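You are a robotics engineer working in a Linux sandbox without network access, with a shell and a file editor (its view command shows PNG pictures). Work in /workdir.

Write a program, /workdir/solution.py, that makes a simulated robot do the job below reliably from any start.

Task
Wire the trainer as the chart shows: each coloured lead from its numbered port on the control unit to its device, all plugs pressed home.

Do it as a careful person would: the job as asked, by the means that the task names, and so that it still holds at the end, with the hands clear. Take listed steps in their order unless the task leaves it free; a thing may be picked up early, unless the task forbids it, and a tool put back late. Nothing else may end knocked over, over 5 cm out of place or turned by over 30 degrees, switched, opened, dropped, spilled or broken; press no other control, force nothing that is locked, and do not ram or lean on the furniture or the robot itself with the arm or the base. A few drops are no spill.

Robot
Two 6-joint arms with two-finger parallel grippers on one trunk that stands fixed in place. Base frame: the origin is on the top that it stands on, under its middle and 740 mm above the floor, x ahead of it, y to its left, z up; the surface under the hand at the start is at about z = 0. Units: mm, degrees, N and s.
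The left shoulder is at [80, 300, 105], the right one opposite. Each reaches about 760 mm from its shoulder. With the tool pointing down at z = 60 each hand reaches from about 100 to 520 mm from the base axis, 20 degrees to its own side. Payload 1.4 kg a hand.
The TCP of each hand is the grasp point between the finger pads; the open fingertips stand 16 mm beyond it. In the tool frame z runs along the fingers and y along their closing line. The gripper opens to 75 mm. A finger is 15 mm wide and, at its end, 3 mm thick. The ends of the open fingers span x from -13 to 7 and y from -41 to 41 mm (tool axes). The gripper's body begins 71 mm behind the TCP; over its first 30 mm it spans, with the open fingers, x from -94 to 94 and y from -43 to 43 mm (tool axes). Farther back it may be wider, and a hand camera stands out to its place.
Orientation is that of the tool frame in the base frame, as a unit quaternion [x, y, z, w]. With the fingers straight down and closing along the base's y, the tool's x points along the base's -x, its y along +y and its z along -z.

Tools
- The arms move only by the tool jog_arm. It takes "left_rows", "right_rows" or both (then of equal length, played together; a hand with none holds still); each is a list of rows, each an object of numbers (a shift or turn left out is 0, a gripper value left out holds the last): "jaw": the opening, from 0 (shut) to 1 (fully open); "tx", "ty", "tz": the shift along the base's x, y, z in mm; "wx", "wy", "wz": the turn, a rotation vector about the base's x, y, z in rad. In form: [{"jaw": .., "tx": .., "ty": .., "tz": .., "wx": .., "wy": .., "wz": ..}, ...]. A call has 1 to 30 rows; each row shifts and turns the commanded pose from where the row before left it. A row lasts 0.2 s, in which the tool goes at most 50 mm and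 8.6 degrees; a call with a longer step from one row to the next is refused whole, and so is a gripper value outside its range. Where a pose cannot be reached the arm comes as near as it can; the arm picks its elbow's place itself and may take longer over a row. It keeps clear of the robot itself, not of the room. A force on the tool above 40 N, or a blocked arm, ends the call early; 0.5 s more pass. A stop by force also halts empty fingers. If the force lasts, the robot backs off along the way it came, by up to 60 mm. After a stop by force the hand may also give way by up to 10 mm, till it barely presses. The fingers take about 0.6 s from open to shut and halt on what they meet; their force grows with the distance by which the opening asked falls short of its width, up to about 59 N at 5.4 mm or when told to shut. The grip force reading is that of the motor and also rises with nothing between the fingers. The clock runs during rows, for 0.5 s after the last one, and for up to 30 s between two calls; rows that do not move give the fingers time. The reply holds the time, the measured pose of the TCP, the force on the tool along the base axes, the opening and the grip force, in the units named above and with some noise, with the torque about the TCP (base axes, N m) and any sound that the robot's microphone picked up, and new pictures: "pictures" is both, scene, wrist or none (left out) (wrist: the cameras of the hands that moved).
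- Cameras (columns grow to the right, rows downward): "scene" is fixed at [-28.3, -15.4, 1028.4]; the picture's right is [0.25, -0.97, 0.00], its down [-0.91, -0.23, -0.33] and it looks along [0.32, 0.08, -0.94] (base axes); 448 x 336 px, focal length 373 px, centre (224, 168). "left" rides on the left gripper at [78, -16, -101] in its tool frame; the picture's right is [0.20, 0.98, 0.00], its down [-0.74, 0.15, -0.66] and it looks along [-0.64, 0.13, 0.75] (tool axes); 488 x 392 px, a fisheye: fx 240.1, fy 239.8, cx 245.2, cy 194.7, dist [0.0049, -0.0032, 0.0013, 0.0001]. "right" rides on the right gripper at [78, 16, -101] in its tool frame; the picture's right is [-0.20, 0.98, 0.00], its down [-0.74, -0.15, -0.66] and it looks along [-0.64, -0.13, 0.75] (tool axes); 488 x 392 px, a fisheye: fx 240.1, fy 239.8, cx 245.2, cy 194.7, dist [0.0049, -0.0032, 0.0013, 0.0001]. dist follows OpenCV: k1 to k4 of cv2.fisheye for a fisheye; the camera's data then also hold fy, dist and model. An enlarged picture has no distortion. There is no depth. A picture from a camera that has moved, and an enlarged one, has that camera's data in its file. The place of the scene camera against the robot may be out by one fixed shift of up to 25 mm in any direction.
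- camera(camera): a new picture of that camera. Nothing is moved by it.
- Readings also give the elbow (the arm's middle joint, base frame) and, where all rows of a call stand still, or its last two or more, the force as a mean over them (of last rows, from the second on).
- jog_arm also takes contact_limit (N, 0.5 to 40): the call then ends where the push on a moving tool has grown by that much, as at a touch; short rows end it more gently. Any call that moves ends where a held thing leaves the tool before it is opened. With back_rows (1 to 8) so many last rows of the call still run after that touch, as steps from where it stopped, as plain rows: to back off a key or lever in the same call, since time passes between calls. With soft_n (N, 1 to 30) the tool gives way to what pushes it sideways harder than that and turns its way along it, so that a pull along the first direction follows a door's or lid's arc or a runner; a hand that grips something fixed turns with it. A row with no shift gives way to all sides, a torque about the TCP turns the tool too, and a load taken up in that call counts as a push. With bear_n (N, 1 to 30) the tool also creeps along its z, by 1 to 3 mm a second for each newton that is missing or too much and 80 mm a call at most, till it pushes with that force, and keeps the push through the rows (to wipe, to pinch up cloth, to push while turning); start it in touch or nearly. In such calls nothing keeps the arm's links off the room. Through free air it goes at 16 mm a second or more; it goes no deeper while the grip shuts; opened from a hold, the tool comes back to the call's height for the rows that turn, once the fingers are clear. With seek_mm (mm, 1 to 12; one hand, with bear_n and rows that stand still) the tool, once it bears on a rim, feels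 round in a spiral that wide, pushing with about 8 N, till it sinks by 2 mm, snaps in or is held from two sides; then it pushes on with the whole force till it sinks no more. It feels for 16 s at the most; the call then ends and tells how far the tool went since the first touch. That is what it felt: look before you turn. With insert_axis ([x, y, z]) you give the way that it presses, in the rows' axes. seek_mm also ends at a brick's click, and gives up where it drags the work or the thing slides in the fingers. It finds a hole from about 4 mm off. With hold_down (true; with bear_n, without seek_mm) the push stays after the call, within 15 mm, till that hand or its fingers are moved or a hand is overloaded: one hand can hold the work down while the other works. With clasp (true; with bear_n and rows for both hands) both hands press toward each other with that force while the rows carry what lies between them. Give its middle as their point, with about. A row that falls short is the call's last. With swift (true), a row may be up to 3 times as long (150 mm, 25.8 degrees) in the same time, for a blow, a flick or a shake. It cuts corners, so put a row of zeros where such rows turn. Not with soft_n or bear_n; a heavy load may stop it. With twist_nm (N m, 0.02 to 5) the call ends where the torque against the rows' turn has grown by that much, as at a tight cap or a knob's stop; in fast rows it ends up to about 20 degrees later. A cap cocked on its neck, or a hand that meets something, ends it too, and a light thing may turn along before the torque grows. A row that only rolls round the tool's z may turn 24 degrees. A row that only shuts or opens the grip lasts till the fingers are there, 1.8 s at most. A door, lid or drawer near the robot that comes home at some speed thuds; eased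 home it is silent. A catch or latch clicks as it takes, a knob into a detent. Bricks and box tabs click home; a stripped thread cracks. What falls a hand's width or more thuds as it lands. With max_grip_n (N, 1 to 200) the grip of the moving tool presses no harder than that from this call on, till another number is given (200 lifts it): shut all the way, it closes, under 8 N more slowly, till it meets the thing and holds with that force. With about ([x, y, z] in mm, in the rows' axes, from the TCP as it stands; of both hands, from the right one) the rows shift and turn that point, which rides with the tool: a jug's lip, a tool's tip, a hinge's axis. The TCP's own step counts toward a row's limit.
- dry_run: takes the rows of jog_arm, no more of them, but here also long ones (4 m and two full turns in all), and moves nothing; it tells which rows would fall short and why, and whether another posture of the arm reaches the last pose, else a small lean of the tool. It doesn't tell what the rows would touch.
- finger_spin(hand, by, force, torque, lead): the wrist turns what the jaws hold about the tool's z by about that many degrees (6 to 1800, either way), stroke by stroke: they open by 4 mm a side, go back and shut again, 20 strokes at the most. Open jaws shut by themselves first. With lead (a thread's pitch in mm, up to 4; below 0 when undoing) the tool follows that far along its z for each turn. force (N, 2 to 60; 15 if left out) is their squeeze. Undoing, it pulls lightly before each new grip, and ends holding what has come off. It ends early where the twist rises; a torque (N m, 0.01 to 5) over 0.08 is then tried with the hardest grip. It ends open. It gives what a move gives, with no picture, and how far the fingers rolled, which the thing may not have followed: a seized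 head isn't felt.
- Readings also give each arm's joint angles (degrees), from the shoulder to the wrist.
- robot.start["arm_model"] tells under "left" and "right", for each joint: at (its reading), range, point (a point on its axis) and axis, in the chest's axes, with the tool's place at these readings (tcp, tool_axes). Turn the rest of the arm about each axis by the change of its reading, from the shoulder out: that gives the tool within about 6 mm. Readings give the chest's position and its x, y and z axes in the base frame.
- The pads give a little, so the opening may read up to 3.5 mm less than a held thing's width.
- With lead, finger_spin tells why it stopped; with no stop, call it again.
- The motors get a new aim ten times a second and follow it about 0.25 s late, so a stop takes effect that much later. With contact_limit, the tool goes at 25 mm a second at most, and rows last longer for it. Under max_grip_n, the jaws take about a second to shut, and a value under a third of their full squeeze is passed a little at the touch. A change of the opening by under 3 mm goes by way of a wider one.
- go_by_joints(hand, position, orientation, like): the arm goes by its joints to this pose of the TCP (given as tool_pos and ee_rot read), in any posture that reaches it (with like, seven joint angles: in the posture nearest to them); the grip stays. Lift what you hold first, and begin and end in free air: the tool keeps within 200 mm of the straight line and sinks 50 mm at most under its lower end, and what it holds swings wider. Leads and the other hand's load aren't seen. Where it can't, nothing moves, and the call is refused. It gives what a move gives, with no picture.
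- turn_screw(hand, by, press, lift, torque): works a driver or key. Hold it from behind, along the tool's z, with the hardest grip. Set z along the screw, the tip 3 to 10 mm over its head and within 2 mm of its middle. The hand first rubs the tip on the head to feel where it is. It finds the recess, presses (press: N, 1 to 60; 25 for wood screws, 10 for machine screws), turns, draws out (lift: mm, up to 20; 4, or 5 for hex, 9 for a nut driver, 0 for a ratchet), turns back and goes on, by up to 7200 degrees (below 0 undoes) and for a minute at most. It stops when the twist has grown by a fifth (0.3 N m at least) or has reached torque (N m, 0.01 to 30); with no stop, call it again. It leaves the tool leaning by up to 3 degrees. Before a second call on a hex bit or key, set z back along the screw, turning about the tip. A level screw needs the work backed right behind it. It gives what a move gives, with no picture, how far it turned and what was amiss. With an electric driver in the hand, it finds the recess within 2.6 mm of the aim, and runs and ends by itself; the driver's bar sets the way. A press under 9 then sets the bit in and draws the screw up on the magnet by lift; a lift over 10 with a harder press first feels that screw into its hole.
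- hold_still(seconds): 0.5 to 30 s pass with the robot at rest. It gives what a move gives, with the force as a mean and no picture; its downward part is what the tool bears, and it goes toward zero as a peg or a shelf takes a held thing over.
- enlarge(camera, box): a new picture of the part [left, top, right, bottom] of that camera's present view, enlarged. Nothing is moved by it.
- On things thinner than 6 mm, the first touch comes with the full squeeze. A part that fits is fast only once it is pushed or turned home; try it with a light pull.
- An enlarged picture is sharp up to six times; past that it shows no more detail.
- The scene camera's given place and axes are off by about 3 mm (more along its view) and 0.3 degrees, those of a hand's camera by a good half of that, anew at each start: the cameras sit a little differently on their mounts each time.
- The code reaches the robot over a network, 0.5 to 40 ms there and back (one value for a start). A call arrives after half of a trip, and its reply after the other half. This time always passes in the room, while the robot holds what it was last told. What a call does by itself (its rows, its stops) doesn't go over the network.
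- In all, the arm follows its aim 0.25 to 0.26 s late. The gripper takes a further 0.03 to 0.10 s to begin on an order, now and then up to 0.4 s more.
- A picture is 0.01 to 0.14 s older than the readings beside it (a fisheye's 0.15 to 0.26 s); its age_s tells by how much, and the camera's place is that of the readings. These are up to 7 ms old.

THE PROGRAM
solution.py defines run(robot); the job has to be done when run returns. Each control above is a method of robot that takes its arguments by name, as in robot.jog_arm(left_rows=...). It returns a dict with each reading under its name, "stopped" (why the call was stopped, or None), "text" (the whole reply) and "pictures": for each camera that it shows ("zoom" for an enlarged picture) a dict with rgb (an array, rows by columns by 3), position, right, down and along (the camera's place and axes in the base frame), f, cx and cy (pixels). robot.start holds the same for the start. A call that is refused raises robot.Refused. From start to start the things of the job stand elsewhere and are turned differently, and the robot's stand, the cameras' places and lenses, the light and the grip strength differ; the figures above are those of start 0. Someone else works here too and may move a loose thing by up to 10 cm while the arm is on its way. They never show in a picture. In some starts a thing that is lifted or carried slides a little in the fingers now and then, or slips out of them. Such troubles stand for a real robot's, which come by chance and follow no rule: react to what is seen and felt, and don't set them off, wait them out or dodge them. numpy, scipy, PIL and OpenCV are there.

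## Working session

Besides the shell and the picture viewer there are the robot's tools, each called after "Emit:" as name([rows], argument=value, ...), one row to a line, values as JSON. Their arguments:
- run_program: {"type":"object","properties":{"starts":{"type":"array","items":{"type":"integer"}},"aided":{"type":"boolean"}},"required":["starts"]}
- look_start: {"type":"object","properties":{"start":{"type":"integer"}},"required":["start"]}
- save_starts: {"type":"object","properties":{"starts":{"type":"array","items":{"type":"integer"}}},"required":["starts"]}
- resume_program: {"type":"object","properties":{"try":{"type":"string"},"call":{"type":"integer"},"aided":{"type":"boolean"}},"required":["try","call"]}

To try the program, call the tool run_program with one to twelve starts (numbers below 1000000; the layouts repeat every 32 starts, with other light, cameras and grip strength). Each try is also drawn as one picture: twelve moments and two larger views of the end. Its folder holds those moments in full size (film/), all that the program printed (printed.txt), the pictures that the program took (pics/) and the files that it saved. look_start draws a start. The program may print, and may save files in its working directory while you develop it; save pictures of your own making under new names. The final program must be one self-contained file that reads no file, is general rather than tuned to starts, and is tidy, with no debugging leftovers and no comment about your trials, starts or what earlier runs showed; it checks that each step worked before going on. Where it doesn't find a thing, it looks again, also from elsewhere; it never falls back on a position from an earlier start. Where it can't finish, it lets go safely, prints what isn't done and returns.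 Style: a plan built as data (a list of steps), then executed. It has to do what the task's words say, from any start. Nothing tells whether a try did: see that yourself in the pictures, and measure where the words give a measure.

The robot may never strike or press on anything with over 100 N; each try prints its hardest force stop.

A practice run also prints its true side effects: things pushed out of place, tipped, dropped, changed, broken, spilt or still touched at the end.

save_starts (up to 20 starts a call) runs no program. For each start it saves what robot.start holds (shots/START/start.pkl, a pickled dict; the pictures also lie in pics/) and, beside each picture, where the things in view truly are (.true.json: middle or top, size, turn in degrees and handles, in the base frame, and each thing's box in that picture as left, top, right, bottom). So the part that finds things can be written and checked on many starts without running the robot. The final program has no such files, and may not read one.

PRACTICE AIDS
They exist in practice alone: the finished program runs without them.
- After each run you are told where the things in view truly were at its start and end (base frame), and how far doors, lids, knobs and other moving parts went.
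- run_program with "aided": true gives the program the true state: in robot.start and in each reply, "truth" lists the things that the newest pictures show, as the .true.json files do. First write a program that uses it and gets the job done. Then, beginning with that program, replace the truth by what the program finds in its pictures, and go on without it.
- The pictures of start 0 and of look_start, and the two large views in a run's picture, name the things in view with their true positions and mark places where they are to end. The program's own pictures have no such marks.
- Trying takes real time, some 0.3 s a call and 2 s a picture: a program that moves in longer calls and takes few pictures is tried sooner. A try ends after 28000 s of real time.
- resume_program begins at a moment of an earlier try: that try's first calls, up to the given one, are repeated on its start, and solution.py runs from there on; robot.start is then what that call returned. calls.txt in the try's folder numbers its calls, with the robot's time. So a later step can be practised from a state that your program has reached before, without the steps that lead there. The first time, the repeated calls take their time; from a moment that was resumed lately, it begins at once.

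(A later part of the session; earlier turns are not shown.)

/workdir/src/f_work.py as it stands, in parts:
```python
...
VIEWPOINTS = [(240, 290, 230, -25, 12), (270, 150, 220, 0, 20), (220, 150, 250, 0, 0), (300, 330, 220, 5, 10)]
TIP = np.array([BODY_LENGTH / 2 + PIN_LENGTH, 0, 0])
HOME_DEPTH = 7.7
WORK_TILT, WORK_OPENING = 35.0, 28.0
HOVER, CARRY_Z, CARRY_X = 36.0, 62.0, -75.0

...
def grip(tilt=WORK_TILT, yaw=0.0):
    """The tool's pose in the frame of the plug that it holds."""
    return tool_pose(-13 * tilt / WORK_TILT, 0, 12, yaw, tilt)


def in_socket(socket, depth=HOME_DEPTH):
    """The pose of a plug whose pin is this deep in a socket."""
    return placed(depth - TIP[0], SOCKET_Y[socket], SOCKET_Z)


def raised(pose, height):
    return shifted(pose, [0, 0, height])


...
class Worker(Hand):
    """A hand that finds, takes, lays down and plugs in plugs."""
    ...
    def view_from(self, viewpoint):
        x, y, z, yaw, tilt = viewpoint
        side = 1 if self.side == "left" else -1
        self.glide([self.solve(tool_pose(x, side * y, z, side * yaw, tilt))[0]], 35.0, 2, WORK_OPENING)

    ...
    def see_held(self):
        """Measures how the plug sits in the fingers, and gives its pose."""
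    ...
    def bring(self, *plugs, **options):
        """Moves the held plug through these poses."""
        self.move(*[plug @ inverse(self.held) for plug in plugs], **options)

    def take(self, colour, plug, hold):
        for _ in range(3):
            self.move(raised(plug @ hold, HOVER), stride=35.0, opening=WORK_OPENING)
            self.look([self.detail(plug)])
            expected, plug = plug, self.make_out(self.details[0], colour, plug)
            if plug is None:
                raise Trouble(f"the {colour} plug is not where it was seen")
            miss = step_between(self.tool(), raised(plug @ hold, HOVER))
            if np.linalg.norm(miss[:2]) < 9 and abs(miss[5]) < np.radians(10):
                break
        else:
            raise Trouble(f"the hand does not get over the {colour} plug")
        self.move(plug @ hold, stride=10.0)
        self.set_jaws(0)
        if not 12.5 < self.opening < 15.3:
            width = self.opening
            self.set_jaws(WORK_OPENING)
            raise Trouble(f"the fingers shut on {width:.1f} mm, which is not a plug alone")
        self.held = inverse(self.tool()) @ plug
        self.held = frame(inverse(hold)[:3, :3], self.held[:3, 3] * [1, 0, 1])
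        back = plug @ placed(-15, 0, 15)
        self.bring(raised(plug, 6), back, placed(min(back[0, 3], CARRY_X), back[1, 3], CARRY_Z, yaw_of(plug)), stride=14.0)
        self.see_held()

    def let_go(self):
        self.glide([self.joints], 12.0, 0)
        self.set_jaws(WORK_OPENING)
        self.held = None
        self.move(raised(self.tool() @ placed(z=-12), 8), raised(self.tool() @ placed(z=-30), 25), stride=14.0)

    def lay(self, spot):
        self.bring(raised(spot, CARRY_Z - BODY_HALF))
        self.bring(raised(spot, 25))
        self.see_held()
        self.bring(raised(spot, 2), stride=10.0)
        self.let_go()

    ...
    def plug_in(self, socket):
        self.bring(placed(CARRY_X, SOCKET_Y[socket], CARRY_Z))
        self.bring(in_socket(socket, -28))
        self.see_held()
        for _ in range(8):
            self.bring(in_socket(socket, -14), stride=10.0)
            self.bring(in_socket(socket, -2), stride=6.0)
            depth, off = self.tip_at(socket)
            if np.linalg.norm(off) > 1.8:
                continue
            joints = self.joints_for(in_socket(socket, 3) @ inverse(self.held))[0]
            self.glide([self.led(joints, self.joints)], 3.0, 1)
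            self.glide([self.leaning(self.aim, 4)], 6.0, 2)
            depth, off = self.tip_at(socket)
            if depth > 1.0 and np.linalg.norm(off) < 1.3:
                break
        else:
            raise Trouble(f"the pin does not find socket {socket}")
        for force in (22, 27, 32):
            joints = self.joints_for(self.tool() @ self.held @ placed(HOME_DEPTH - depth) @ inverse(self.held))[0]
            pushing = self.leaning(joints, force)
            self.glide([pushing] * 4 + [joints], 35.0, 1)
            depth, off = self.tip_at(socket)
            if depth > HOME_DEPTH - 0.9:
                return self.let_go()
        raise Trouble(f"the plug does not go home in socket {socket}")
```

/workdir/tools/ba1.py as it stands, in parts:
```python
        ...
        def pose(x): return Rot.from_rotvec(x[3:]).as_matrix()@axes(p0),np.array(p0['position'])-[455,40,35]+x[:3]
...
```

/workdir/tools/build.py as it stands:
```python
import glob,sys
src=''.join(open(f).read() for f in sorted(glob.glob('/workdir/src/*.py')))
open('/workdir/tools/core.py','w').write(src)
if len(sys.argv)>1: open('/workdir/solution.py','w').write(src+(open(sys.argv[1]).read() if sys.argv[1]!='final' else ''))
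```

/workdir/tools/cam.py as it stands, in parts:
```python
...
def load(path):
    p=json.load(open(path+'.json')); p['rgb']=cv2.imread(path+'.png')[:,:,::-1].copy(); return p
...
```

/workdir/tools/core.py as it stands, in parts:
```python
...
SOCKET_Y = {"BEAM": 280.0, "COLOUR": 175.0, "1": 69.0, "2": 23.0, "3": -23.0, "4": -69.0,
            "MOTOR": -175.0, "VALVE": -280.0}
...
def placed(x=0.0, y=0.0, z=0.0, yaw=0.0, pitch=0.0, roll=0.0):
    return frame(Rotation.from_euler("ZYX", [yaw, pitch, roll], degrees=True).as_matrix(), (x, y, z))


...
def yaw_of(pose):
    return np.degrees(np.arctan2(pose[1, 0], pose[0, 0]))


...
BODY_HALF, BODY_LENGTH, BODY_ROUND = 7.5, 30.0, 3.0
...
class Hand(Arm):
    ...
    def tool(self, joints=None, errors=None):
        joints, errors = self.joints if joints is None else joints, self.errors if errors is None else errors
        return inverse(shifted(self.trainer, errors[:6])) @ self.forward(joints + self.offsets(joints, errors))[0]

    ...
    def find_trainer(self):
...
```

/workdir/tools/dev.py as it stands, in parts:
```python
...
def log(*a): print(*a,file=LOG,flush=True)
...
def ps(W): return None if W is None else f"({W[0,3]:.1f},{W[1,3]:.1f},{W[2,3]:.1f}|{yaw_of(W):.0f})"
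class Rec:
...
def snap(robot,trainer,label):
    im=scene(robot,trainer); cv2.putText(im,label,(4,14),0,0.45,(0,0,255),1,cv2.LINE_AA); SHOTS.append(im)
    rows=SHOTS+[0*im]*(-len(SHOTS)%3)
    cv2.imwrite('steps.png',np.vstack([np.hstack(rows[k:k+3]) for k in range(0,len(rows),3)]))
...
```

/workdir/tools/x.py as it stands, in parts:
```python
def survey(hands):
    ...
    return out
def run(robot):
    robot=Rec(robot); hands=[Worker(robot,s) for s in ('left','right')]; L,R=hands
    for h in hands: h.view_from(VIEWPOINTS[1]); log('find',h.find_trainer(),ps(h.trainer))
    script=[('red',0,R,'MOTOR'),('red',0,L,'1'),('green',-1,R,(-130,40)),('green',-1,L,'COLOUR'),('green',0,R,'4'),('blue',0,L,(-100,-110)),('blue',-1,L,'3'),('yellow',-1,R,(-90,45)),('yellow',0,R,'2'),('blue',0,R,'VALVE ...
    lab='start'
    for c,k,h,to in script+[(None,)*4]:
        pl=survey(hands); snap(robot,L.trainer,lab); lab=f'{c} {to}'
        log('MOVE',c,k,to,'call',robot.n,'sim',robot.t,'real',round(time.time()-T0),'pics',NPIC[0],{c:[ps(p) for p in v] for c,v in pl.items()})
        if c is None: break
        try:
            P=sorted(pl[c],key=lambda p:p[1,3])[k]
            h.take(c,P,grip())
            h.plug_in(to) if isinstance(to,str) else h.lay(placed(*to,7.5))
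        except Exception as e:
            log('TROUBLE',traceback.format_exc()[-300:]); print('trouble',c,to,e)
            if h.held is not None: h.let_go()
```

```bash
cd /workdir && cut -c1-210 runs/025_start0/log.txt | grep -v cand | head -230
```

```text
find True (451.5,24.4,0.0|-1)
find True (449.8,56.0,0.0|-2)
    out 15 l red (-59.0,20.0,7.5|10) -> (-58.0,19.2,7.5|15) 0.98 (472, np.float64(0.84))
    out 16 l red (-66.0,99.0,7.5|10) -> (-65.6,99.6,7.5|14) 0.99 (472, np.float64(0.84))
    out 17 l yellow (-59.0,-227.0,7.5|30) -> (-57.8,-230.2,7.5|25) 0.97 (472, np.float64(0.84))
    out 18 l yellow (-28.0,-300.0,7.5|-160) -> (-27.6,-303.8,7.5|25) 0.94 (472, np.float64(0.84))
    out 19 l green (-104.0,-173.0,7.5|-40) -> (-101.7,-176.1,7.5|-37) 0.96 (472, np.float64(0.84))
    out 20 l green (-62.0,-106.0,7.5|-40) -> (-60.4,-107.1,7.5|-33) 0.95 (472, np.float64(0.84))
    out 21 l blue (-69.0,147.0,7.5|10) -> (-68.1,146.8,7.5|8) 0.97 (472, np.float64(0.84))
    out 22 l blue (-80.0,226.0,7.5|10) -> (-78.5,226.3,7.5|7) 0.98 (472, np.float64(0.84))
MOVE red 0 MOTOR call 27 sim 28.6 real 40 pics 23 {'red': ['(-58.0,19.2,7.5|15)', '(-65.6,99.6,7.5|14)'], 'yellow': ['(-57.8,-230.2,7.5|25)', '(-27.6,-303.8,7.5|25)'], 'green': ['(-101.7,-176.1,7.5|-37)', '(-60
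    out 32 r red (-58.0,19.2,7.5|15) -> (-59.6,20.3,7.8|14) 0.95 (359, np.float64(0.92))
    jaws 34 0 14.1 (-71.8,16.6,18.8|-166) [ 0.7 -0.5  1.5]
    held 40 tip [-50.3  21.   56.4] ypr [14.5  1.  -0.7] in hand [-4.4  1.  16.6] 0.6 sh 0.80 w 14.1 (404, np.float64(0.87))
    held 46 tip [ -30.3 -175.8   30. ] ypr [0.5 0.6 0.2] in hand [-4.7  1.  17.1] 0.4 sh 0.86 w 14.1 (335, np.float64(0.95))
    held 52 tip [  -2.1 -173.1   33.7] ypr [ 0.1 -0.1  0. ] in hand [-4.6  1.1 16.9] 0.5 sh 0.87 w 14.1 (325, np.float64(0.9))
    held 58 tip [  -4.  -176.    31.5] ypr [ 0.1  0.3 -0.5] in hand [-4.6  1.1 16.9] 0.5 sh 0.86 w 14.1 (320, np.float64(0.92))
    held 64 tip [  -1.8 -174.4   34.8] ypr [-0.1  0.1 -0.1] in hand [-4.7  1.1 17.1] 0.5 sh 0.87 w 14.1 (323, np.float64(0.89))
    held 70 tip [   2.2 -174.4   33.9] ypr [ 0.3 -0.1 -0.2] in hand [-4.5  1.1 16.7] 0.2 sh 0.87 w 14.1 (317, np.float64(0.88))
    71 ['heard: snap']
    held 75 tip [   9.5 -174.5   34. ] ypr [-0.2 -0.9  0.4] in hand [-4.5  1.1 16.8] 0.3 sh 0.86 w 14.1 (298, np.float64(0.86))
    jaws 77 28.0 27.8 (-28.4,-175.1,44.6|178) [ 0.3 -0.4 -0.9]
    out 84 l red (-66.0,94.0,7.5|50) -> (-64.6,94.0,7.5|49) 0.99 (445, np.float64(0.79))
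    out 85 l yellow (-59.0,-227.0,7.5|30) -> (-57.5,-230.6,7.5|25) 0.94 (445, np.float64(0.79))
    out 86 l yellow (-28.0,-301.0,7.5|-160) -> (-27.2,-304.2,7.5|25) 0.94 (445, np.float64(0.79))
    out 87 l green (-28.0,-175.0,7.5|-180) -> (-28.7,-176.5,7.5|-7) 0.95 (445, np.float64(0.79))
    out 88 l green (-97.0,-190.0,7.5|-10) -> (-93.8,-189.2,7.5|6) 0.81 (445, np.float64(0.79))
    out 89 l blue (-69.0,146.0,7.5|10) -> (-68.5,146.6,7.5|7) 0.97 (445, np.float64(0.79))
    out 90 l blue (-80.0,226.0,7.5|10) -> (-78.8,226.2,7.5|8) 0.99 (445, np.float64(0.79))
MOVE red 0 1 call 95 sim 80.3 real 103 pics 69 {'red': ['(-64.6,94.0,7.5|49)'], 'yellow': ['(-57.5,-230.6,7.5|25)', '(-27.2,-304.2,7.5|25)'], 'green': ['(-28.7,-176.5,7.5|-7)', '(-93.8,-189.2,7.5|6)'], 'blue': 
    out 99 l red (-64.6,94.0,7.5|49) -> (-65.4,94.6,7.6|49) 0.92 (197, np.float64(0.86))
    jaws 101 0 13.7 (-74.4,84.2,20.8|-132) [-0.5 -0.1  0.4]
    held 106 tip [-59.5 101.4  61.2] ypr [48.5  0.1 -0.5] in hand [-2.9 -0.9 18.6] 0.2 sh 0.88 w 13.7 (223, np.float64(0.88))
    held 112 tip [-32.2  72.8  31. ] ypr [-0.2  0.7  0.5] in hand [-2.7 -0.9 18.3] 0.1 sh 0.90 w 13.7 (304, np.float64(0.89))
    held 118 tip [-3.  67.8 34.8] ypr [-0.   0.1 -0.1] in hand [-2.6 -0.9 18.1] 0.2 sh 0.89 w 13.7 (292, np.float64(0.88))
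    held 124 tip [ 2.1 68.9 34. ] ypr [-0.3  0.1  0. ] in hand [-2.5 -1.  18. ] 0.1 sh 0.94 w 13.7 (280, np.float64(0.85))
    125 ['heard: snap']
    held 129 tip [ 9.4 69.  34.1] ypr [ 0.3 -0.8 -0.6] in hand [-2.5 -1.  18.1] 0.2 sh 0.93 w 13.7 (285, np.float64(0.86))
    jaws 131 28.0 27.8 (-28.4,69.7,46.8|-180) [ 0.4 -0.4 -0.3]
    out 138 l yellow (-59.0,-228.0,7.5|30) -> (-58.0,-230.0,7.5|25) 0.93 (451, np.float64(0.8))
    out 139 l yellow (-29.0,-300.0,7.5|30) -> (-27.7,-303.7,7.5|26) 0.96 (451, np.float64(0.8))
    out 140 l green (-89.0,-195.0,7.5|-20) -> (-87.3,-195.1,7.5|-9) 0.91 (451, np.float64(0.8))
    out 141 l green (-31.0,-174.0,7.5|-20) -> (-28.3,-176.3,7.5|-16) 0.95 (451, np.float64(0.8))
    out 142 l blue (-69.0,147.0,7.5|10) -> (-68.7,146.9,7.5|7) 0.98 (451, np.float64(0.8))
    out 143 l blue (-80.0,226.0,7.5|10) -> (-79.0,226.2,7.5|7) 0.97 (451, np.float64(0.8))
MOVE green -1 (-130, 40) call 148 sim 123.2 real 156 pics 104 {'red': [], 'yellow': ['(-58.0,-230.0,7.5|25)', '(-27.7,-303.7,7.5|26)'], 'green': ['(-87.3,-195.1,7.5|-9)', '(-28.3,-176.3,7.5|-16)'], 'blue': ['(-
    out 153 r green (-28.3,-176.3,7.5|-16) -> (-27.9,-175.4,7.5|-15) 0.71 (211, np.float64(0.86))
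    out 158 r green (-27.9,-175.4,7.5|-15) -> (-30.0,-174.9,8.3|-15) 0.75 (244, np.float64(0.79))
    jaws 160 0 14.4 (-39.3,-170.0,24.5|165) [-0.4  0.   2.4]
    162 ['heard: pop']
    held 166 tip [ -50.7 -175.1   68.4] ypr [-15.9   0.3  -0.4] in hand [ 0.7  0.7 18.5] 0.9 sh 0.65 w 14.1 (341, np.float64(0.9))
    held 172 tip [-102.5   41.6   32.7] ypr [ 0.2 -0.2  0.8] in hand [ 0.3  0.8 19.2] 1.0 sh 0.73 w 14.1 (302, np.float64(0.9))
    jaws 175 28.0 28.1 (-138.6,39.7,27.5|180) [0.3 0.7 1.1]
    out 182 l red (-77.0,36.0,7.5|20) -> (-78.7,39.6,11.7|19) 0.87 (334, np.float64(0.59))
    out 183 l red (-91.0,60.0,7.5|20) -> (-79.2,40.0,12.2|18) 0.94 (334, np.float64(0.59))
    out 184 l green (-114.0,40.0,7.5|-150) -> (-112.4,37.0,7.5|19) 0.87 (334, np.float64(0.59))
    out 185 l blue (-69.0,147.0,7.5|10) -> (-68.4,146.7,7.5|7) 1.00 (334, np.float64(0.59))
    out 186 l blue (-80.0,226.0,7.5|10) -> (-79.0,226.3,7.5|7) 0.98 (334, np.float64(0.59))
    out 191 r red (-77.0,64.0,7.5|10) -> (-77.1,62.7,9.4|12) 0.91 (482, np.float64(0.9))
    out 192 r yellow (-58.0,-230.0,7.5|20) -> (-57.9,-229.3,7.5|23) 0.95 (482, np.float64(0.9))
    out 193 r yellow (-26.0,-303.0,7.5|-160) -> (-27.7,-303.3,7.5|24) 0.99 (482, np.float64(0.9))
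    out 194 r green (-127.0,-154.0,7.5|-40) -> (-127.3,-154.8,8.7|-40) 0.86 (482, np.float64(0.9))
MOVE green -1 COLOUR call 195 sim 158.1 real 201 pics 136 {'red': ['(-78.7,39.6,11.7|19)', '(-77.1,62.7,9.4|12)'], 'yellow': ['(-57.9,-229.3,7.5|23)', '(-27.7,-303.3,7.5|24)'], 'green': ['(-112.4,37.0,7.5|19)',
    out 200 l green (-112.4,37.0,7.5|19) -> None 0.86 (219, np.float64(0.95))
TROUBLE Traceback (most recent call last):
  File "solution.py", line 836, in run
    h.take(c,P,grip())
    ~~~~~~^^^^^^^^^^^^
  File "solution.py", line 699, in take
    raise Trouble(f"the {colour} plug is not where it was seen")
<run_path>.Trouble: the green plug is not where it was seen

    out 205 l red (-71.0,33.0,7.5|20) -> (-73.0,36.4,12.1|21) 0.85 (482, np.float64(0.85))
    out 206 l yellow (-59.0,-228.0,7.5|30) -> (-57.6,-230.7,7.5|25) 0.96 (482, np.float64(0.85))
    out 207 l yellow (-27.0,-301.0,7.5|-160) -> (-27.6,-304.2,7.5|24) 0.96 (482, np.float64(0.85))
    out 208 l green (-108.0,35.0,7.5|-150) -> (-107.9,35.0,7.5|22) 0.68 (482, np.float64(0.85))
    out 209 l green (-127.0,-152.0,7.5|-40) -> (-126.5,-153.3,7.5|-38) 0.96 (482, np.float64(0.85))
    out 210 l blue (-70.0,147.0,7.5|10) -> (-68.5,146.6,7.5|8) 0.98 (482, np.float64(0.85))
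    out 211 l blue (-80.0,226.0,7.5|10) -> (-79.0,226.3,7.5|7) 0.99 (482, np.float64(0.85))
    out 216 r red (-71.0,61.0,7.5|10) -> (-70.8,60.0,9.5|15) 0.84 (480, np.float64(0.89))
MOVE green 0 4 call 217 sim 173.0 real 221 pics 155 {'red': ['(-73.0,36.4,12.1|21)', '(-70.8,60.0,9.5|15)'], 'yellow': ['(-57.6,-230.7,7.5|25)', '(-27.6,-304.2,7.5|24)'], 'green': ['(-107.9,35.0,7.5|22)', '(-12
    out 222 r green (-126.5,-153.3,7.5|-38) -> (-126.3,-153.4,7.9|-38) 0.91 (297, np.float64(0.96))
    jaws 224 0 13.7 (-135.9,-143.0,22.6|142) [-1.4  0.7  3. ]
    held 230 tip [-117.5 -158.7   62.2] ypr [-37.    0.7  -0.9] in hand [-2.7  1.  20. ] 0.8 sh 0.83 w 13.7 (336, np.float64(0.95))
    held 236 tip [-27.8 -68.1  34.9] ypr [-0.1  0.1  0.4] in hand [-2.9  0.9 20.3] 0.7 sh 0.82 w 13.7 (385, np.float64(0.88))
    held 242 tip [ -2.4 -71.4  34.3] ypr [-0.2  0.2 -0. ] in hand [-2.9  0.9 20.2] 0.8 sh 0.86 w 13.7 (382, np.float64(0.86))
    held 248 tip [ -2.8 -70.4  33.5] ypr [ 0.  -0.  -0.4] in hand [-2.8  0.9 20.1] 0.8 sh 0.86 w 13.7 (375, np.float64(0.84))
    held 254 tip [  1.9 -68.8  34. ] ypr [ 0.5  0.1 -0. ] in hand [-2.6  1.  19.9] 0.8 sh 0.87 w 13.7 (378, np.float64(0.85))
    255 ['heard: snap']
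    held 259 tip [  9.5 -68.9  34.1] ypr [-0.2 -0.8  0.5] in hand [-2.7  1.  19.9] 0.9 sh 0.84 w 13.7 (358, np.float64(0.8))
    jaws 261 28.0 27.8 (-29.1,-69.5,48.6|179) [0.6 0.6 0.5]
    out 268 l red (-42.0,41.0,7.5|30) -> (-43.8,44.0,10.6|28) 0.80 (414, np.float64(0.73))
    out 269 l yellow (-59.0,-228.0,7.5|30) -> (-57.6,-230.2,7.5|25) 0.97 (414, np.float64(0.73))
    out 270 l yellow (-28.0,-302.0,7.5|30) -> (-27.4,-303.9,7.5|26) 0.96 (414, np.float64(0.73))
    out 271 l green (-80.0,38.0,7.5|30) -> (-77.4,38.3,7.5|32) 0.68 (414, np.float64(0.73))
    out 272 l blue (-69.0,147.0,7.5|10) -> (-68.3,146.7,7.5|7) 0.96 (414, np.float64(0.73))
    out 273 l blue (-80.0,226.0,7.5|10) -> (-78.8,226.2,7.5|7) 1.00 (414, np.float64(0.73))
    out 278 r red (-40.0,69.0,7.5|-180) -> (-42.1,68.0,8.3|19) 0.82 (432, np.float64(0.83))
MOVE blue 0 (-100, -110) call 279 sim 219.7 real 278 pics 197 {'red': ['(-43.8,44.0,10.6|28)', '(-42.1,68.0,8.3|19)'], 'yellow': ['(-57.6,-230.2,7.5|25)', '(-27.4,-303.9,7.5|26)'], 'green': ['(-77.4,38.3,7.5|32
    out 284 l blue (-68.3,146.7,7.5|7) -> (-69.1,146.9,7.7|8) 0.94 (289, np.float64(0.77))
    jaws 286 0 13.7 (-80.9,145.8,22.3|-172) [0.2 0.3 0.4]
    held 292 tip [-58.3 147.2  65.3] ypr [ 7.8  0.6 -0.3] in hand [-1.2 -0.9 18.9] 1.0 sh 0.90 w 13.7 (315, np.float64(0.8))
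    held 298 tip [ -73.7 -108.9   33.3] ypr [ 0.2 -0.4 -0.1] in hand [-1.2 -0.9 18.9] 0.8 sh 0.93 w 13.7 (378, np.float64(0.88))
    jaws 301 28.0 27.8 (-111.4,-109.4,27.0|-180) [ 0.3 -0.5 -0.1]
    out 308 l red (-47.0,45.0,7.5|-90) -> (-43.6,44.1,10.4|27) 0.80 (445, np.float64(0.79))
    out 309 l yellow (-59.0,-228.0,7.5|30) -> (-57.7,-230.3,7.5|24) 0.94 (445, np.float64(0.79))
    out 310 l yellow (-29.0,-301.0,7.5|30) -> (-27.7,-303.6,7.5|26) 0.91 (445, np.float64(0.79))
    out 311 l green (-80.0,38.0,7.5|30) -> (-77.4,38.2,7.5|32) 0.57 (445, np.float64(0.79))
    out 312 l blue (-99.0,-109.0,7.5|-20) -> (-97.9,-110.8,7.5|-19) 0.98 (445, np.float64(0.79))
    out 313 l blue (-97.0,178.0,7.5|50) -> (-96.0,178.2,7.5|53) 0.99 (445, np.float64(0.79))
    out 318 r red (-40.0,69.0,7.5|-180) -> (-41.8,68.1,8.3|19) 0.86 (436, np.float64(0.83))
MOVE blue -1 3 call 319 sim 251.7 real 315 pics 223 {'red': ['(-43.6,44.1,10.4|27)', '(-41.8,68.1,8.3|19)'], 'yellow': ['(-57.7,-230.3,7.5|24)', '(-27.7,-303.6,7.5|26)'], 'green': ['(-77.4,38.2,7.5|32)'], 'blue
    out 323 l blue (-96.0,178.2,7.5|53) -> (-96.9,178.3,7.8|53) 0.91 (42, np.float64(0.52))
    jaws 325 0 13.7 (-100.6,162.3,20.2|-127) [-0.5 -0.2  3.8]
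    held 330 tip [-87.4 183.4  60.7] ypr [53.7  0.7  0.1] in hand [-4.4 -0.9 19.2] 1.0 sh 0.88 w 13.7 (107, np.float64(0.7))
    held 336 tip [-25.4 -23.7  37. ] ypr [ 0.1 -0.4  0.1] in hand [-4.5 -0.9 19.2] 0.9 sh 0.89 w 13.7 (263, np.float64(0.72))
    held 342 tip [ -2.9 -25.6  36.8] ypr [-0.3 -0.4  0.2] in hand [-4.2 -0.9 18.8] 1.0 sh 0.92 w 13.7 (245, np.float64(0.67))
    held 348 tip [ -1.7 -23.4  35.5] ypr [ 0.2 -0.2 -0.7] in hand [-4.2 -0.9 18.9] 1.1 sh 0.90 w 13.7 (251, np.float64(0.69))
    held 354 tip [  1.4 -23.   34.1] ypr [-0.3  0.3  0.4] in hand [-4.2 -0.9 18.8] 1.0 sh 0.93 w 13.7 (243, np.float64(0.68))
    355 ['heard: snap']
    held 359 tip [  9.  -23.   34.2] ypr [ 0.4 -0.6 -0.2] in hand [-4.1 -0.9 18.7] 1.1 sh 0.92 w 13.7 (240, np.float64(0.66))
    jaws 361 28.0 27.8 (-30.1,-22.6,46.7|-180) [-0.3  0.4  0.4]
    out 368 l red (-46.0,45.0,7.5|-90) -> (-44.1,44.4,11.0|27) 0.82 (403, np.float64(0.72))
    out 369 l yellow (-59.0,-228.0,7.5|30) -> (-58.0,-230.2,7.5|24) 0.92 (403, np.float64(0.72))
    out 370 l yellow (-27.0,-302.0,7.5|-160) -> (-27.9,-303.7,7.5|25) 0.94 (403, np.float64(0.72))
    out 371 l green (-79.0,39.0,7.5|30) -> (-78.1,39.6,7.5|33) 0.59 (403, np.float64(0.72))
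    out 372 l blue (-98.0,-110.0,7.5|-20) -> (-97.6,-111.6,7.5|-18) 0.98 (403, np.float64(0.72))
    out 377 r red (-39.0,70.0,7.5|-180) -> (-41.6,68.7,8.1|19) 0.85 (406, np.float64(0.77))
MOVE yellow -1 (-90, 45) call 378 sim 298.4 real 371 pics 262 {'red': ['(-44.1,44.4,11.0|27)', '(-41.6,68.7,8.1|19)'], 'yellow': ['(-58.0,-230.2,7.5|24)', '(-27.9,-303.7,7.5|25)'], 'green': ['(-78.1,39.6,7.5|33
    out 383 r yellow (-58.0,-230.2,7.5|24) -> (-58.7,-229.6,7.8|23) 0.96 (323, np.float64(0.71))
    jaws 385 0 14.1 (-70.0,-235.4,19.5|-157) [-0.7 -1.   2.8]
    held 391 tip [ -53.6 -225.5   64.7] ypr [23.2  0.4 -0.5] in hand [-3.8  1.1 16.9] 0.8 sh 0.81 w 14.1 (383, np.float64(0.73))
    held 397 tip [-66.7  46.9  33.1] ypr [ 0.4 -0.1 -0.3] in hand [-3.9  1.  17.1] 0.7 sh 0.85 w 14.1 (293, np.float64(0.83))
    jaws 400 28.0 27.8 (-102.0,48.9,33.1|179) [ 0.7 -0.7 -0.7]
    out 407 l red (-36.0,43.0,7.5|-90) -> (-31.1,39.6,10.8|-155) 0.63 (226, np.float64(0.4))
    out 408 l red (-87.0,26.0,7.5|-30) -> None 0.63 (226, np.float64(0.4))
    out 409 l red (-70.0,59.0,7.5|-30) -> (-31.6,40.0,11.1|22) 0.78 (226, np.float64(0.4))
    out 410 l yellow (-87.0,45.0,7.5|-180) -> (-88.3,51.6,7.5|27) 0.92 (226, np.float64(0.4))
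    out 411 l yellow (-128.0,25.0,7.5|-170) -> (-88.2,51.6,7.5|28) 0.93 (226, np.float64(0.4))
    out 412 l green (-66.0,36.0,7.5|20) -> (-69.6,42.3,9.3|31) 0.53 (226, np.float64(0.4))
    out 413 l blue (-97.0,-112.0,7.5|160) -> (-96.7,-113.4,7.5|-17) 0.81 (226, np.float64(0.4))
    out 418 r red (-26.0,70.0,7.5|-180) -> (-30.5,65.3,10.0|16) 0.84 (406, np.float64(0.77))
    out 419 r yellow (-75.0,-218.0,7.5|-50) -> (-74.2,-217.3,7.5|-47) 0.99 (406, np.float64(0.77))
MOVE yellow 0 2 call 420 sim 332.1 real 414 pics 290 {'red': ['(-31.1,39.6,10.8|-155)', '(-30.5,65.3,10.0|16)'], 'yellow': ['(-88.3,51.6,7.5|27)', '(-74.2,-217.3,7.5|-47)'], 'green': ['(-69.6,42.3,9.3|31)'], 'b
    out 424 r yellow (-74.2,-217.3,7.5|-47) -> (-74.8,-217.2,7.9|-47) 0.95 (100, np.float64(0.98))
    jaws 426 0 14.1 (-81.9,-205.3,20.7|133) [-0.9  0.3  3.8]
    held 431 tip [ -66.6 -223.2   60.4] ypr [-46.7   0.6  -0.1] in hand [-3.8  0.9 19. ] 0.5 sh 0.86 w 14.1 (100, np.float64(0.88))
    held 437 tip [-27.6  21.9  33.9] ypr [ 0.4  0.1 -0.6] in hand [-4.   1.  19.2] 0.5 sh 0.87 w 14.1 (277, np.float64(0.76))
    held 443 tip [-2.7 24.7 35. ] ypr [-0.1 -0.1  0.2] in hand [-3.9  1.  19.1] 0.6 sh 0.84 w 14.1 (279, np.float64(0.67))
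    held 449 tip [-1.9 24.9 34.6] ypr [ 0.  -0.4  0.2] in hand [-3.9  1.  19. ] 0.6 sh 0.84 w 14.1 (279, np.float64(0.67))
    held 455 tip [-1.8 22.2 33.9] ypr [-0.  -0.1  0.1] in hand [-3.8  1.  18.9] 0.5 sh 0.83 w 14.1 (273, np.float64(0.67))
    held 461 tip [ 2.2 23.1 34. ] ypr [ 0.1  0.4 -0. ] in hand [-3.5  1.  18.6] 0.7 sh 0.85 w 14.1 (276, np.float64(0.67))
    462 ['heard: snap']
    held 466 tip [ 9.3 23.2 34.1] ypr [-0.3 -0.2  0.1] in hand [-3.6  1.  18.6] 0.6 sh 0.86 w 14.1 (279, np.float64(0.66))
    jaws 468 28.0 27.8 (-29.5,22.5,47.2|179) [-0.6 -0.5 -0.2]
    out 475 l red (-36.0,43.0,7.5|-90) -> (-31.6,40.6,11.2|-155) 0.57 (316, np.float64(0.56))
    out 476 l red (-94.0,24.0,7.5|-140) -> None 0.57 (316, np.float64(0.56))
    out 477 l yellow (-84.0,58.0,7.5|70) -> (-87.2,61.0,8.1|-2) 0.93 (316, np.float64(0.56))
    out 478 l green (-70.0,38.0,7.5|20) -> (-67.1,39.6,7.5|36) 0.46 (316, np.float64(0.56))
    out 483 r red (-24.0,77.0,7.5|-170) -> (-28.4,69.2,7.6|17) 0.67 (372, np.float64(0.71))
    out 484 r yellow (-30.0,52.0,7.5|50) -> None 0.67 (372, np.float64(0.71))
    out 485 r yellow (-96.0,29.0,7.5|-180) -> (-86.5,61.9,7.5|-1) 0.86 (372, np.float64(0.71))
    out 486 r blue (-98.0,-112.0,7.5|-20) -> (-96.2,-110.1,7.5|-17) 0.98 (372, np.float64(0.71))
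MOVE blue 0 VALVE call 487 sim 383.2 real 480 pics 335 {'red': ['(-31.6,40.6,11.2|-155)', '(-28.4,69.2,7.6|17)'], 'yellow': ['(-87.2,61.0,8.1|-2)'], 'green': ['(-67.1,39.6,7.5|36)'], 'blue': ['(-96.2,-110.1,7.5
    out 492 r blue (-96.2,-110.1,7.5|-17) -> (-97.9,-111.7,8.5|-17) 0.94 (288, np.float64(0.69))
    jaws 494 0 14.1 (-108.3,-105.7,21.6|163) [0.5 0.8 2.2]
    held 500 tip [ -87.2 -115.7   61.7] ypr [-16.9   4.2  -0.2] in hand [-2.9  0.8 18.1] 4.0 sh 0.83 w 14.1 (286, np.float64(0.68))
    held 505 tip [ -27.9 -278.8   30.1] ypr [-0.   0.6 -0.4] in hand [-2.9  0.8 18.2] 3.9 sh 0.86 w 14.1 (139, np.float64(0.79))
    held 510 tip [  -4.8 -280.1   31.4] ypr [-0.   0.4 -0. ] in hand [-2.8  0.9 17.9] 4.0 sh 0.86 w 14.1 (123, np.float64(0.76))
    held 516 tip [  -4.9 -278.6   36.6] ypr [ 1.3 -3.4 -1.7] in hand [-2.3  1.4 15.8] 0.7 sh 0.79 w 14.1 (125, np.float64(0.76))
    held 522 tip [  -0.2 -279.1   35.5] ypr [-0.1  0.8  0.1] in hand [-2.7  1.3 16.8] 1.9 sh 0.80 w 14.1 (108, np.float64(0.76))
    held 528 tip [   3.5 -279.5   34.2] ypr [-0.2  1.3  0.3] in hand [-2.8  1.1 17.8] 3.4 sh 0.79 w 14.1 (106, np.float64(0.74))
    529 ['heard: snap']
    held 533 tip [   9.4 -279.9   33.9] ypr [-0.8  0.7  0.8] in hand [-2.7  0.9 17.8] 3.8 sh 0.87 w 14.1 (97, np.float64(0.77))
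    jaws 535 28.0 27.8 (-28.6,-280.7,46.6|177) [-0.2  0.8  0.8]
    out 542 l red (-34.0,43.0,7.5|-110) -> (-31.2,40.3,10.5|-154) 0.61 (368, np.float64(0.65))
    out 543 l yellow (-80.0,68.0,7.5|170) -> (-82.1,64.9,8.1|5) 0.84 (368, np.float64(0.65))
    out 544 l green (-70.0,38.0,7.5|20) -> (-67.7,40.3,7.8|36) 0.46 (368, np.float64(0.65))
    out 549 r red (-25.0,73.0,7.5|140) -> (-28.0,69.8,7.7|17) 0.67 (342, np.float64(0.65))
    out 550 r yellow (-52.0,46.0,7.5|50) -> (-81.2,65.6,7.5|6) 0.86 (342, np.float64(0.65))
    out 551 r yellow (-92.0,25.0,7.5|-170) -> (-81.3,65.4,7.5|6) 0.92 (342, np.float64(0.65))
    out 552 r yellow (-26.0,55.0,7.5|60) -> None 0.92 (342, np.float64(0.65))
MOVE yellow 0 BEAM call 553 sim 433.6 real 542 pics 379 {'red': ['(-31.2,40.3,10.5|-154)', '(-28.0,69.8,7.7|17)'], 'yellow': ['(-82.1,64.9,8.1|5)'], 'green': ['(-67.7,40.3,7.8|36)'], 'blue': []}
    out 558 l yellow (-82.1,64.9,8.1|5) -> (-82.1,64.3,7.8|6) 0.80 (245, np.float64(0.61))
    jaws 560 0 13.7 (-93.0,59.4,20.4|-174) [-0.9 -0.6  4.1]
    held 566 tip [-73.6  63.6  57.8] ypr [ 5.3  1.1 -0.9] in hand [-2.6 -1.1 17.9] 0.9 sh 0.92 w 13.7 (279, np.float64(0.72))
    held 571 tip [-31.5 250.2  36.9] ypr [-3.1 -2.6 -4.2] in hand [-2.1 -1.2 15.9] -1.6 sh 0.66 w 13.7 (183, np.float64(0.6))
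    held 576 tip [ -7.7 251.8  33. ] ypr [-3.2  0.1 -3.8] in hand [-1.8 -1.1 15.2] -1.9 sh 0.67 w 13.7 (91, np.float64(0.56))
    held 581 tip [ -5.  251.8  33. ] ypr [-3.3  0.1 -4.6] in hand [-1.9 -1.2 15.2] -2.2 sh 0.71 w 13.7 (165, np.float64(0.53))
    held 586 tip [ -6.2 253.2  33.2] ypr [-2.6  0.4 -4.4] in hand [-1.5 -1.1 14.5] -2.4 sh 0.69 w 13.7 (168, np.float64(0.54))
    held 591 tip [ -3.8 252.6  32. ] ypr [-3.5  1.1 -4.9] in hand [-1.7 -1.1 15.2] -1.6 sh 0.71 w 13.7 (176, np.float64(0.55))
    held 596 tip [ -4.3 253.6  33.8] ypr [-3.3  0.3 -4.8] in hand [-1.6 -1.1 14.9] -1.8 sh 0.61 w 13.7 (170, np.float64(0.54))
    held 601 tip [ -4.5 255.1  31.6] ypr [-3.2  1.5 -4.9] in hand [-1.9 -1.  16. ] -0.6 sh 0.67 w 13.7 (88, np.float64(0.56))
    held 606 tip [ -3.8 255.2  34.3] ypr [-3.5  0.2 -4.6] in hand [-1.6 -1.1 15.6] -0.7 sh 0.63 w 13.7 (88, np.float64(0.55))
    held 611 tip [ -3.3 255.3  34.1] ypr [-3.8  0.3 -4.3] in hand [-1.7 -1.1 15.8] -0.5 sh 0.59 w 13.7 (88, np.float64(0.55))
TROUBLE ecent call last):
  File "solution.py", line 837, in run
    h.plug_in(to) if isinstance(to,str) else h.lay(placed(*to,7.5))
    ~~~~~~~~~^^^^
  File "solution.py", line 759, in plug_in
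    raise Trouble(f"the pin does not find socket {socket}")
<run_path>.Trouble: the pin does not find socket BEAM

    jaws 613 28.0 27.8 (-38.4,252.6,46.4|179) [ 0.3 -0.6  0.5]
    out 620 l red (-17.0,95.0,7.5|130) -> (-22.9,99.4,7.5|136) 0.89 (385, np.float64(0.68))
    out 621 l red (-47.0,122.0,7.5|-10) -> (-22.8,99.3,7.5|135) 0.86 (385, np.float64(0.68))
    out 622 l yellow (-37.0,231.0,7.5|-130) -> (-38.2,230.4,7.5|40) 0.99 (385, np.float64(0.68))
    out 623 l yellow (-38.0,2.0,7.5|150) -> None 0.99 (385, np.float64(0.68))
    out 624 l green (-57.0,110.0,7.5|-70) -> (-56.5,109.8,7.5|-66) 0.95 (385, np.float64(0.68))
    out 629 r yellow (-38.0,62.0,7.5|-150) -> None 0.95 (363, np.float64(0.68))
MOVE None None None call 630 sim 499.9 real 652 pics 427 {'red': ['(-22.9,99.4,7.5|136)'], 'yellow': ['(-38.2,230.4,7.5|40)'], 'green': ['(-56.5,109.8,7.5|-66)'], 'blue': []}
```

View /workdir/runs/025_start0/steps.png

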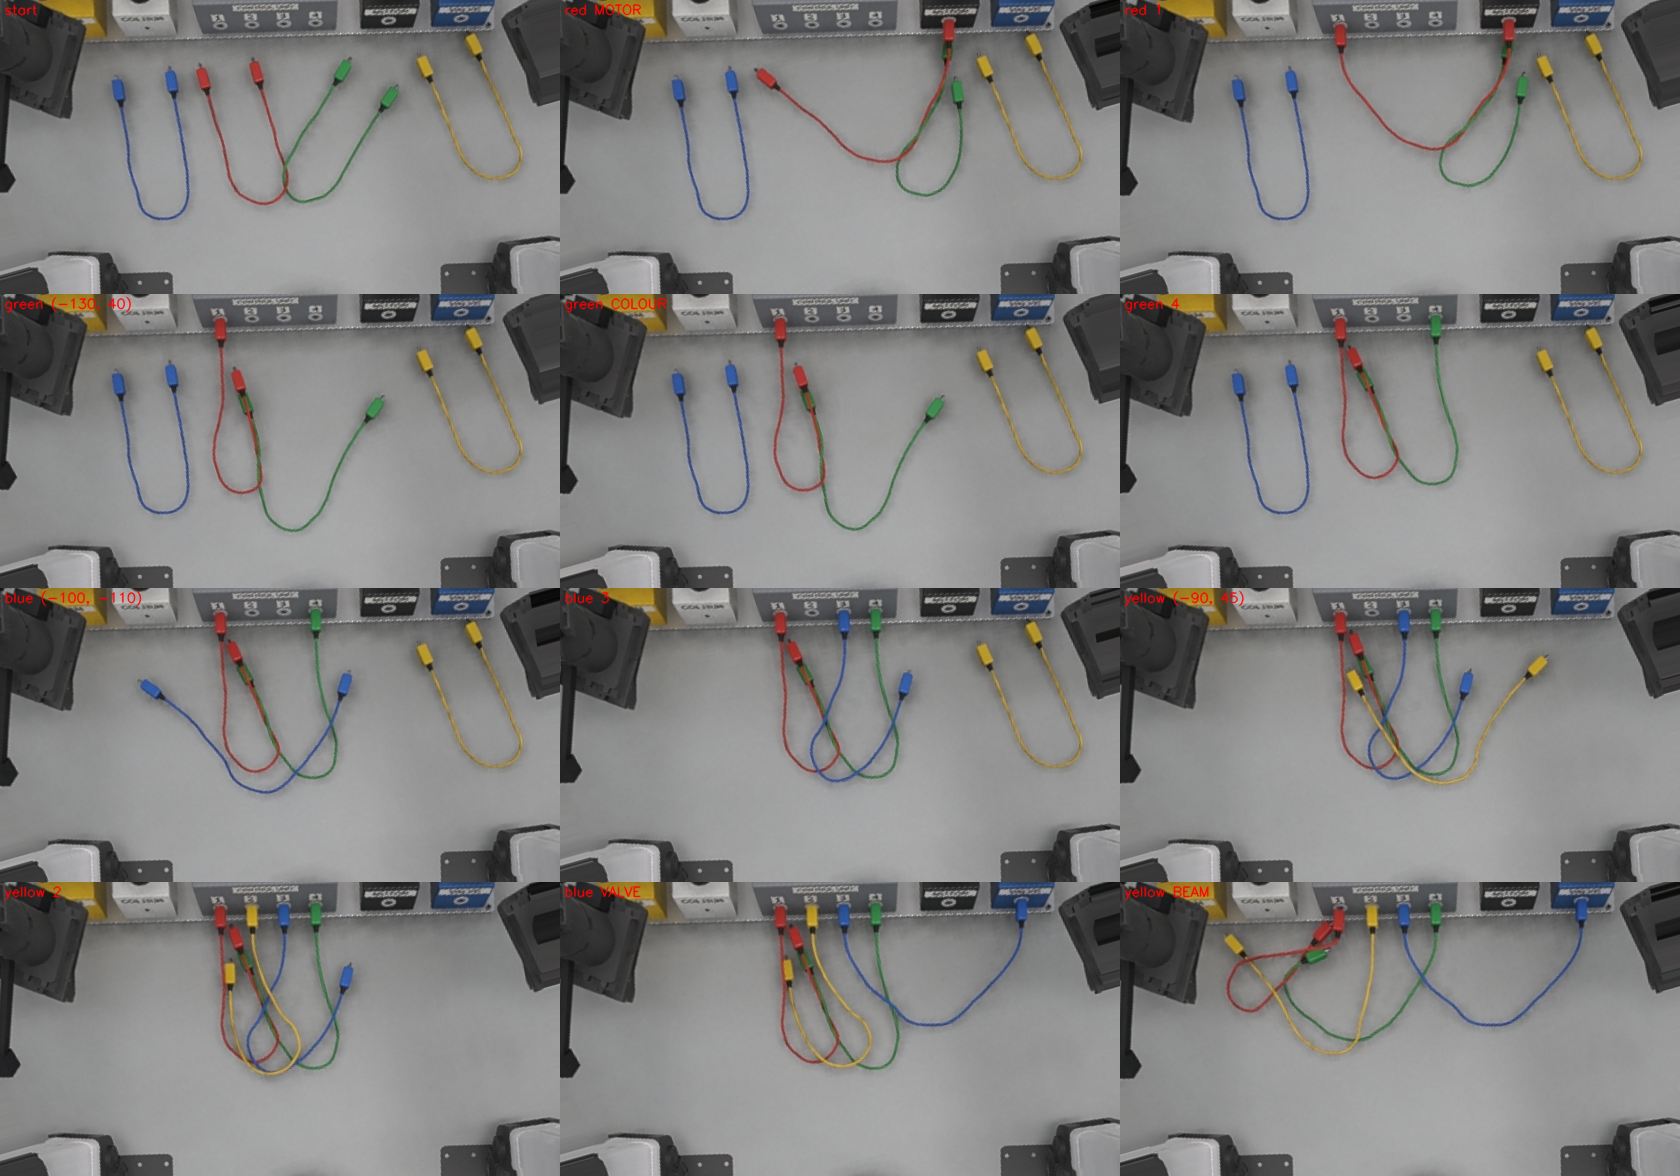

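```bash
cd /workdir
python3 - <<'E'
s=open('/workdir/src/f_work.py').read()
s=s.replace("HOME_DEPTH = 7.7","HOME_DEPTH = 9.6")
s=s.replace("HOVER, CARRY_Z, CARRY_X = 36.0, 62.0, -75.0","HOVER, CARRY_Z, CARRY_X = 36.0, 170.0, -130.0")
s=s.replace("""        back = plug @ placed(-15, 0, 15)
        self.bring(raised(plug, 6), back, placed(min(back[0, 3], CARRY_X), back[1, 3], CARRY_Z, yaw_of(plug)), stride=14.0)
        self.see_held()
""","""        self.bring(raised(plug, 6), plug @ placed(-25, 0, 30), stride=14.0)
        self.see_held()

    def carry_to(self, target):
        \"\"\"Lifts the lead over the others, and lowers it behind the target so that it is drawn and not swept.\"\"\"
        start = self.tool() @ self.held
        ends = [placed(min(pose[0, 3] - 20, CARRY_X), pose[1, 3], CARRY_Z, yaw_of(pose)) for pose in (start, target)]
        self.bring(ends[0]); self.mid('up')
        self.bring(ends[1]); self.mid('over')
        self.bring(raised(ends[1], 70 - CARRY_Z), target)
""")
s=s.replace("""        self.bring(raised(spot, CARRY_Z - BODY_HALF))
        self.bring(raised(spot, 25))
""","""        self.carry_to(raised(spot, 25))
""")
s=s.replace("""        self.bring(placed(CARRY_X, SOCKET_Y[socket], CARRY_Z))
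        self.bring(in_socket(socket, -28))
""","""        self.carry_to(in_socket(socket, -28))
""")
open('/workdir/src/f_work.py','w').write(s)
s=open('/workdir/tools/x.py').read()
s=s[:s.index('def run')]+'''
def run(robot):
    robot=Rec(robot); hands=[Worker(robot,s) for s in ('left','right')]; L,R=hands
    Worker.mid=lambda s,l: snap(robot,L.trainer,l)
    for h in hands: h.view_from(VIEWPOINTS[1]); log('find',h.find_trainer(),ps(h.trainer))
    script=[('red',0,R,'MOTOR'),('blue',0,L,(-100,-60)),('yellow',-1,R,(-150,0))]
    lab='start'
    for c,k,h,to in script+[(None,)*4]:
        pl=survey(hands); snap(robot,L.trainer,lab); lab=f'{c} {to}'
        log('MOVE',c,k,to,'call',robot.n,'sim',robot.t,'real',round(time.time()-T0),'pics',NPIC[0],{c:[ps(p) for p in v] for c,v in pl.items()})
        if c is None: break
        try:
            P=sorted(pl[c],key=lambda p:p[1,3])[k]
            h.take(c,P,grip())
            h.plug_in(to) if isinstance(to,str) else h.lay(placed(*to,7.5))
        except Exception as e:
            log('TROUBLE',traceback.format_exc()[-300:]); print('trouble',c,to,e)
            if h.held is not None: h.let_go()
'''
open('/workdir/tools/x.py','w').write(s)
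E
cat tools/dev.py tools/x.py > /tmp/x.py && python3 tools/build.py /tmp/x.py; python3 -c "
import pickle;d=pickle.load(open('view/trainer.pkl','rb'));print(d)" | head -c 1500
```

```text
{0: (np.float64(461.906677079266), np.float64(40.216321749316656), np.float64(-3.661434823245879e-15)), 1: (np.float64(431.8063612722545), np.float64(-55.55751150230053), np.float64(-3.5933050611304425e-15)), 2: (np.float64(478.12824610467453), np.float64(38.10507391130642), np.float64(1.4630559575876534e-15)), 3: (np.float64(453.9756052485677), np.float64(56.07059693217521), np.float64(1.883246323075281e-15)), 4: (np.float64(440.1536590310155), np.float64(-9.095073991485897), np.float64(3.0473244195377594e-15)), 5: (np.float64(500.7142723619031), np.float64(-98.33236751098237), np.float64(-7.061401847722856e-16)), 6: (np.float64(495.209606560578), np.float64(83.49877965439808), np.float64(-7.624945828261934e-15)), 7: (np.float64(456.5675971139131), np.float64(-23.415202973544183), np.float64(-3.877369626747588e-16)), 8: (np.float64(455.20846696600387), np.float64(-105.60615779345738), np.float64(-7.255785155329713e-15)), 9: (np.float64(429.4735270700637), np.float64(107.95342356687905), np.float64(3.8381839714207334e-15)), 10: (np.float64(457.11328427575546), np.float64(-8.550735863671477), np.float64(6.34080692511569e-15)), 11: (np.float64(440.0693534999539), np.float64(-16.46186479756532), np.float64(7.398875059895479e-16)), 12: (np.float64(433.8645059251625), np.float64(-17.20247411948582), np.float64(-3.999999999999999)), 13: (np.float64(445.2655756531725), np.float64(-17.75366063738153), np.float64(-4.4503273832852905e-15)), 14: (np.float64(454.46579495925715), np.float
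```

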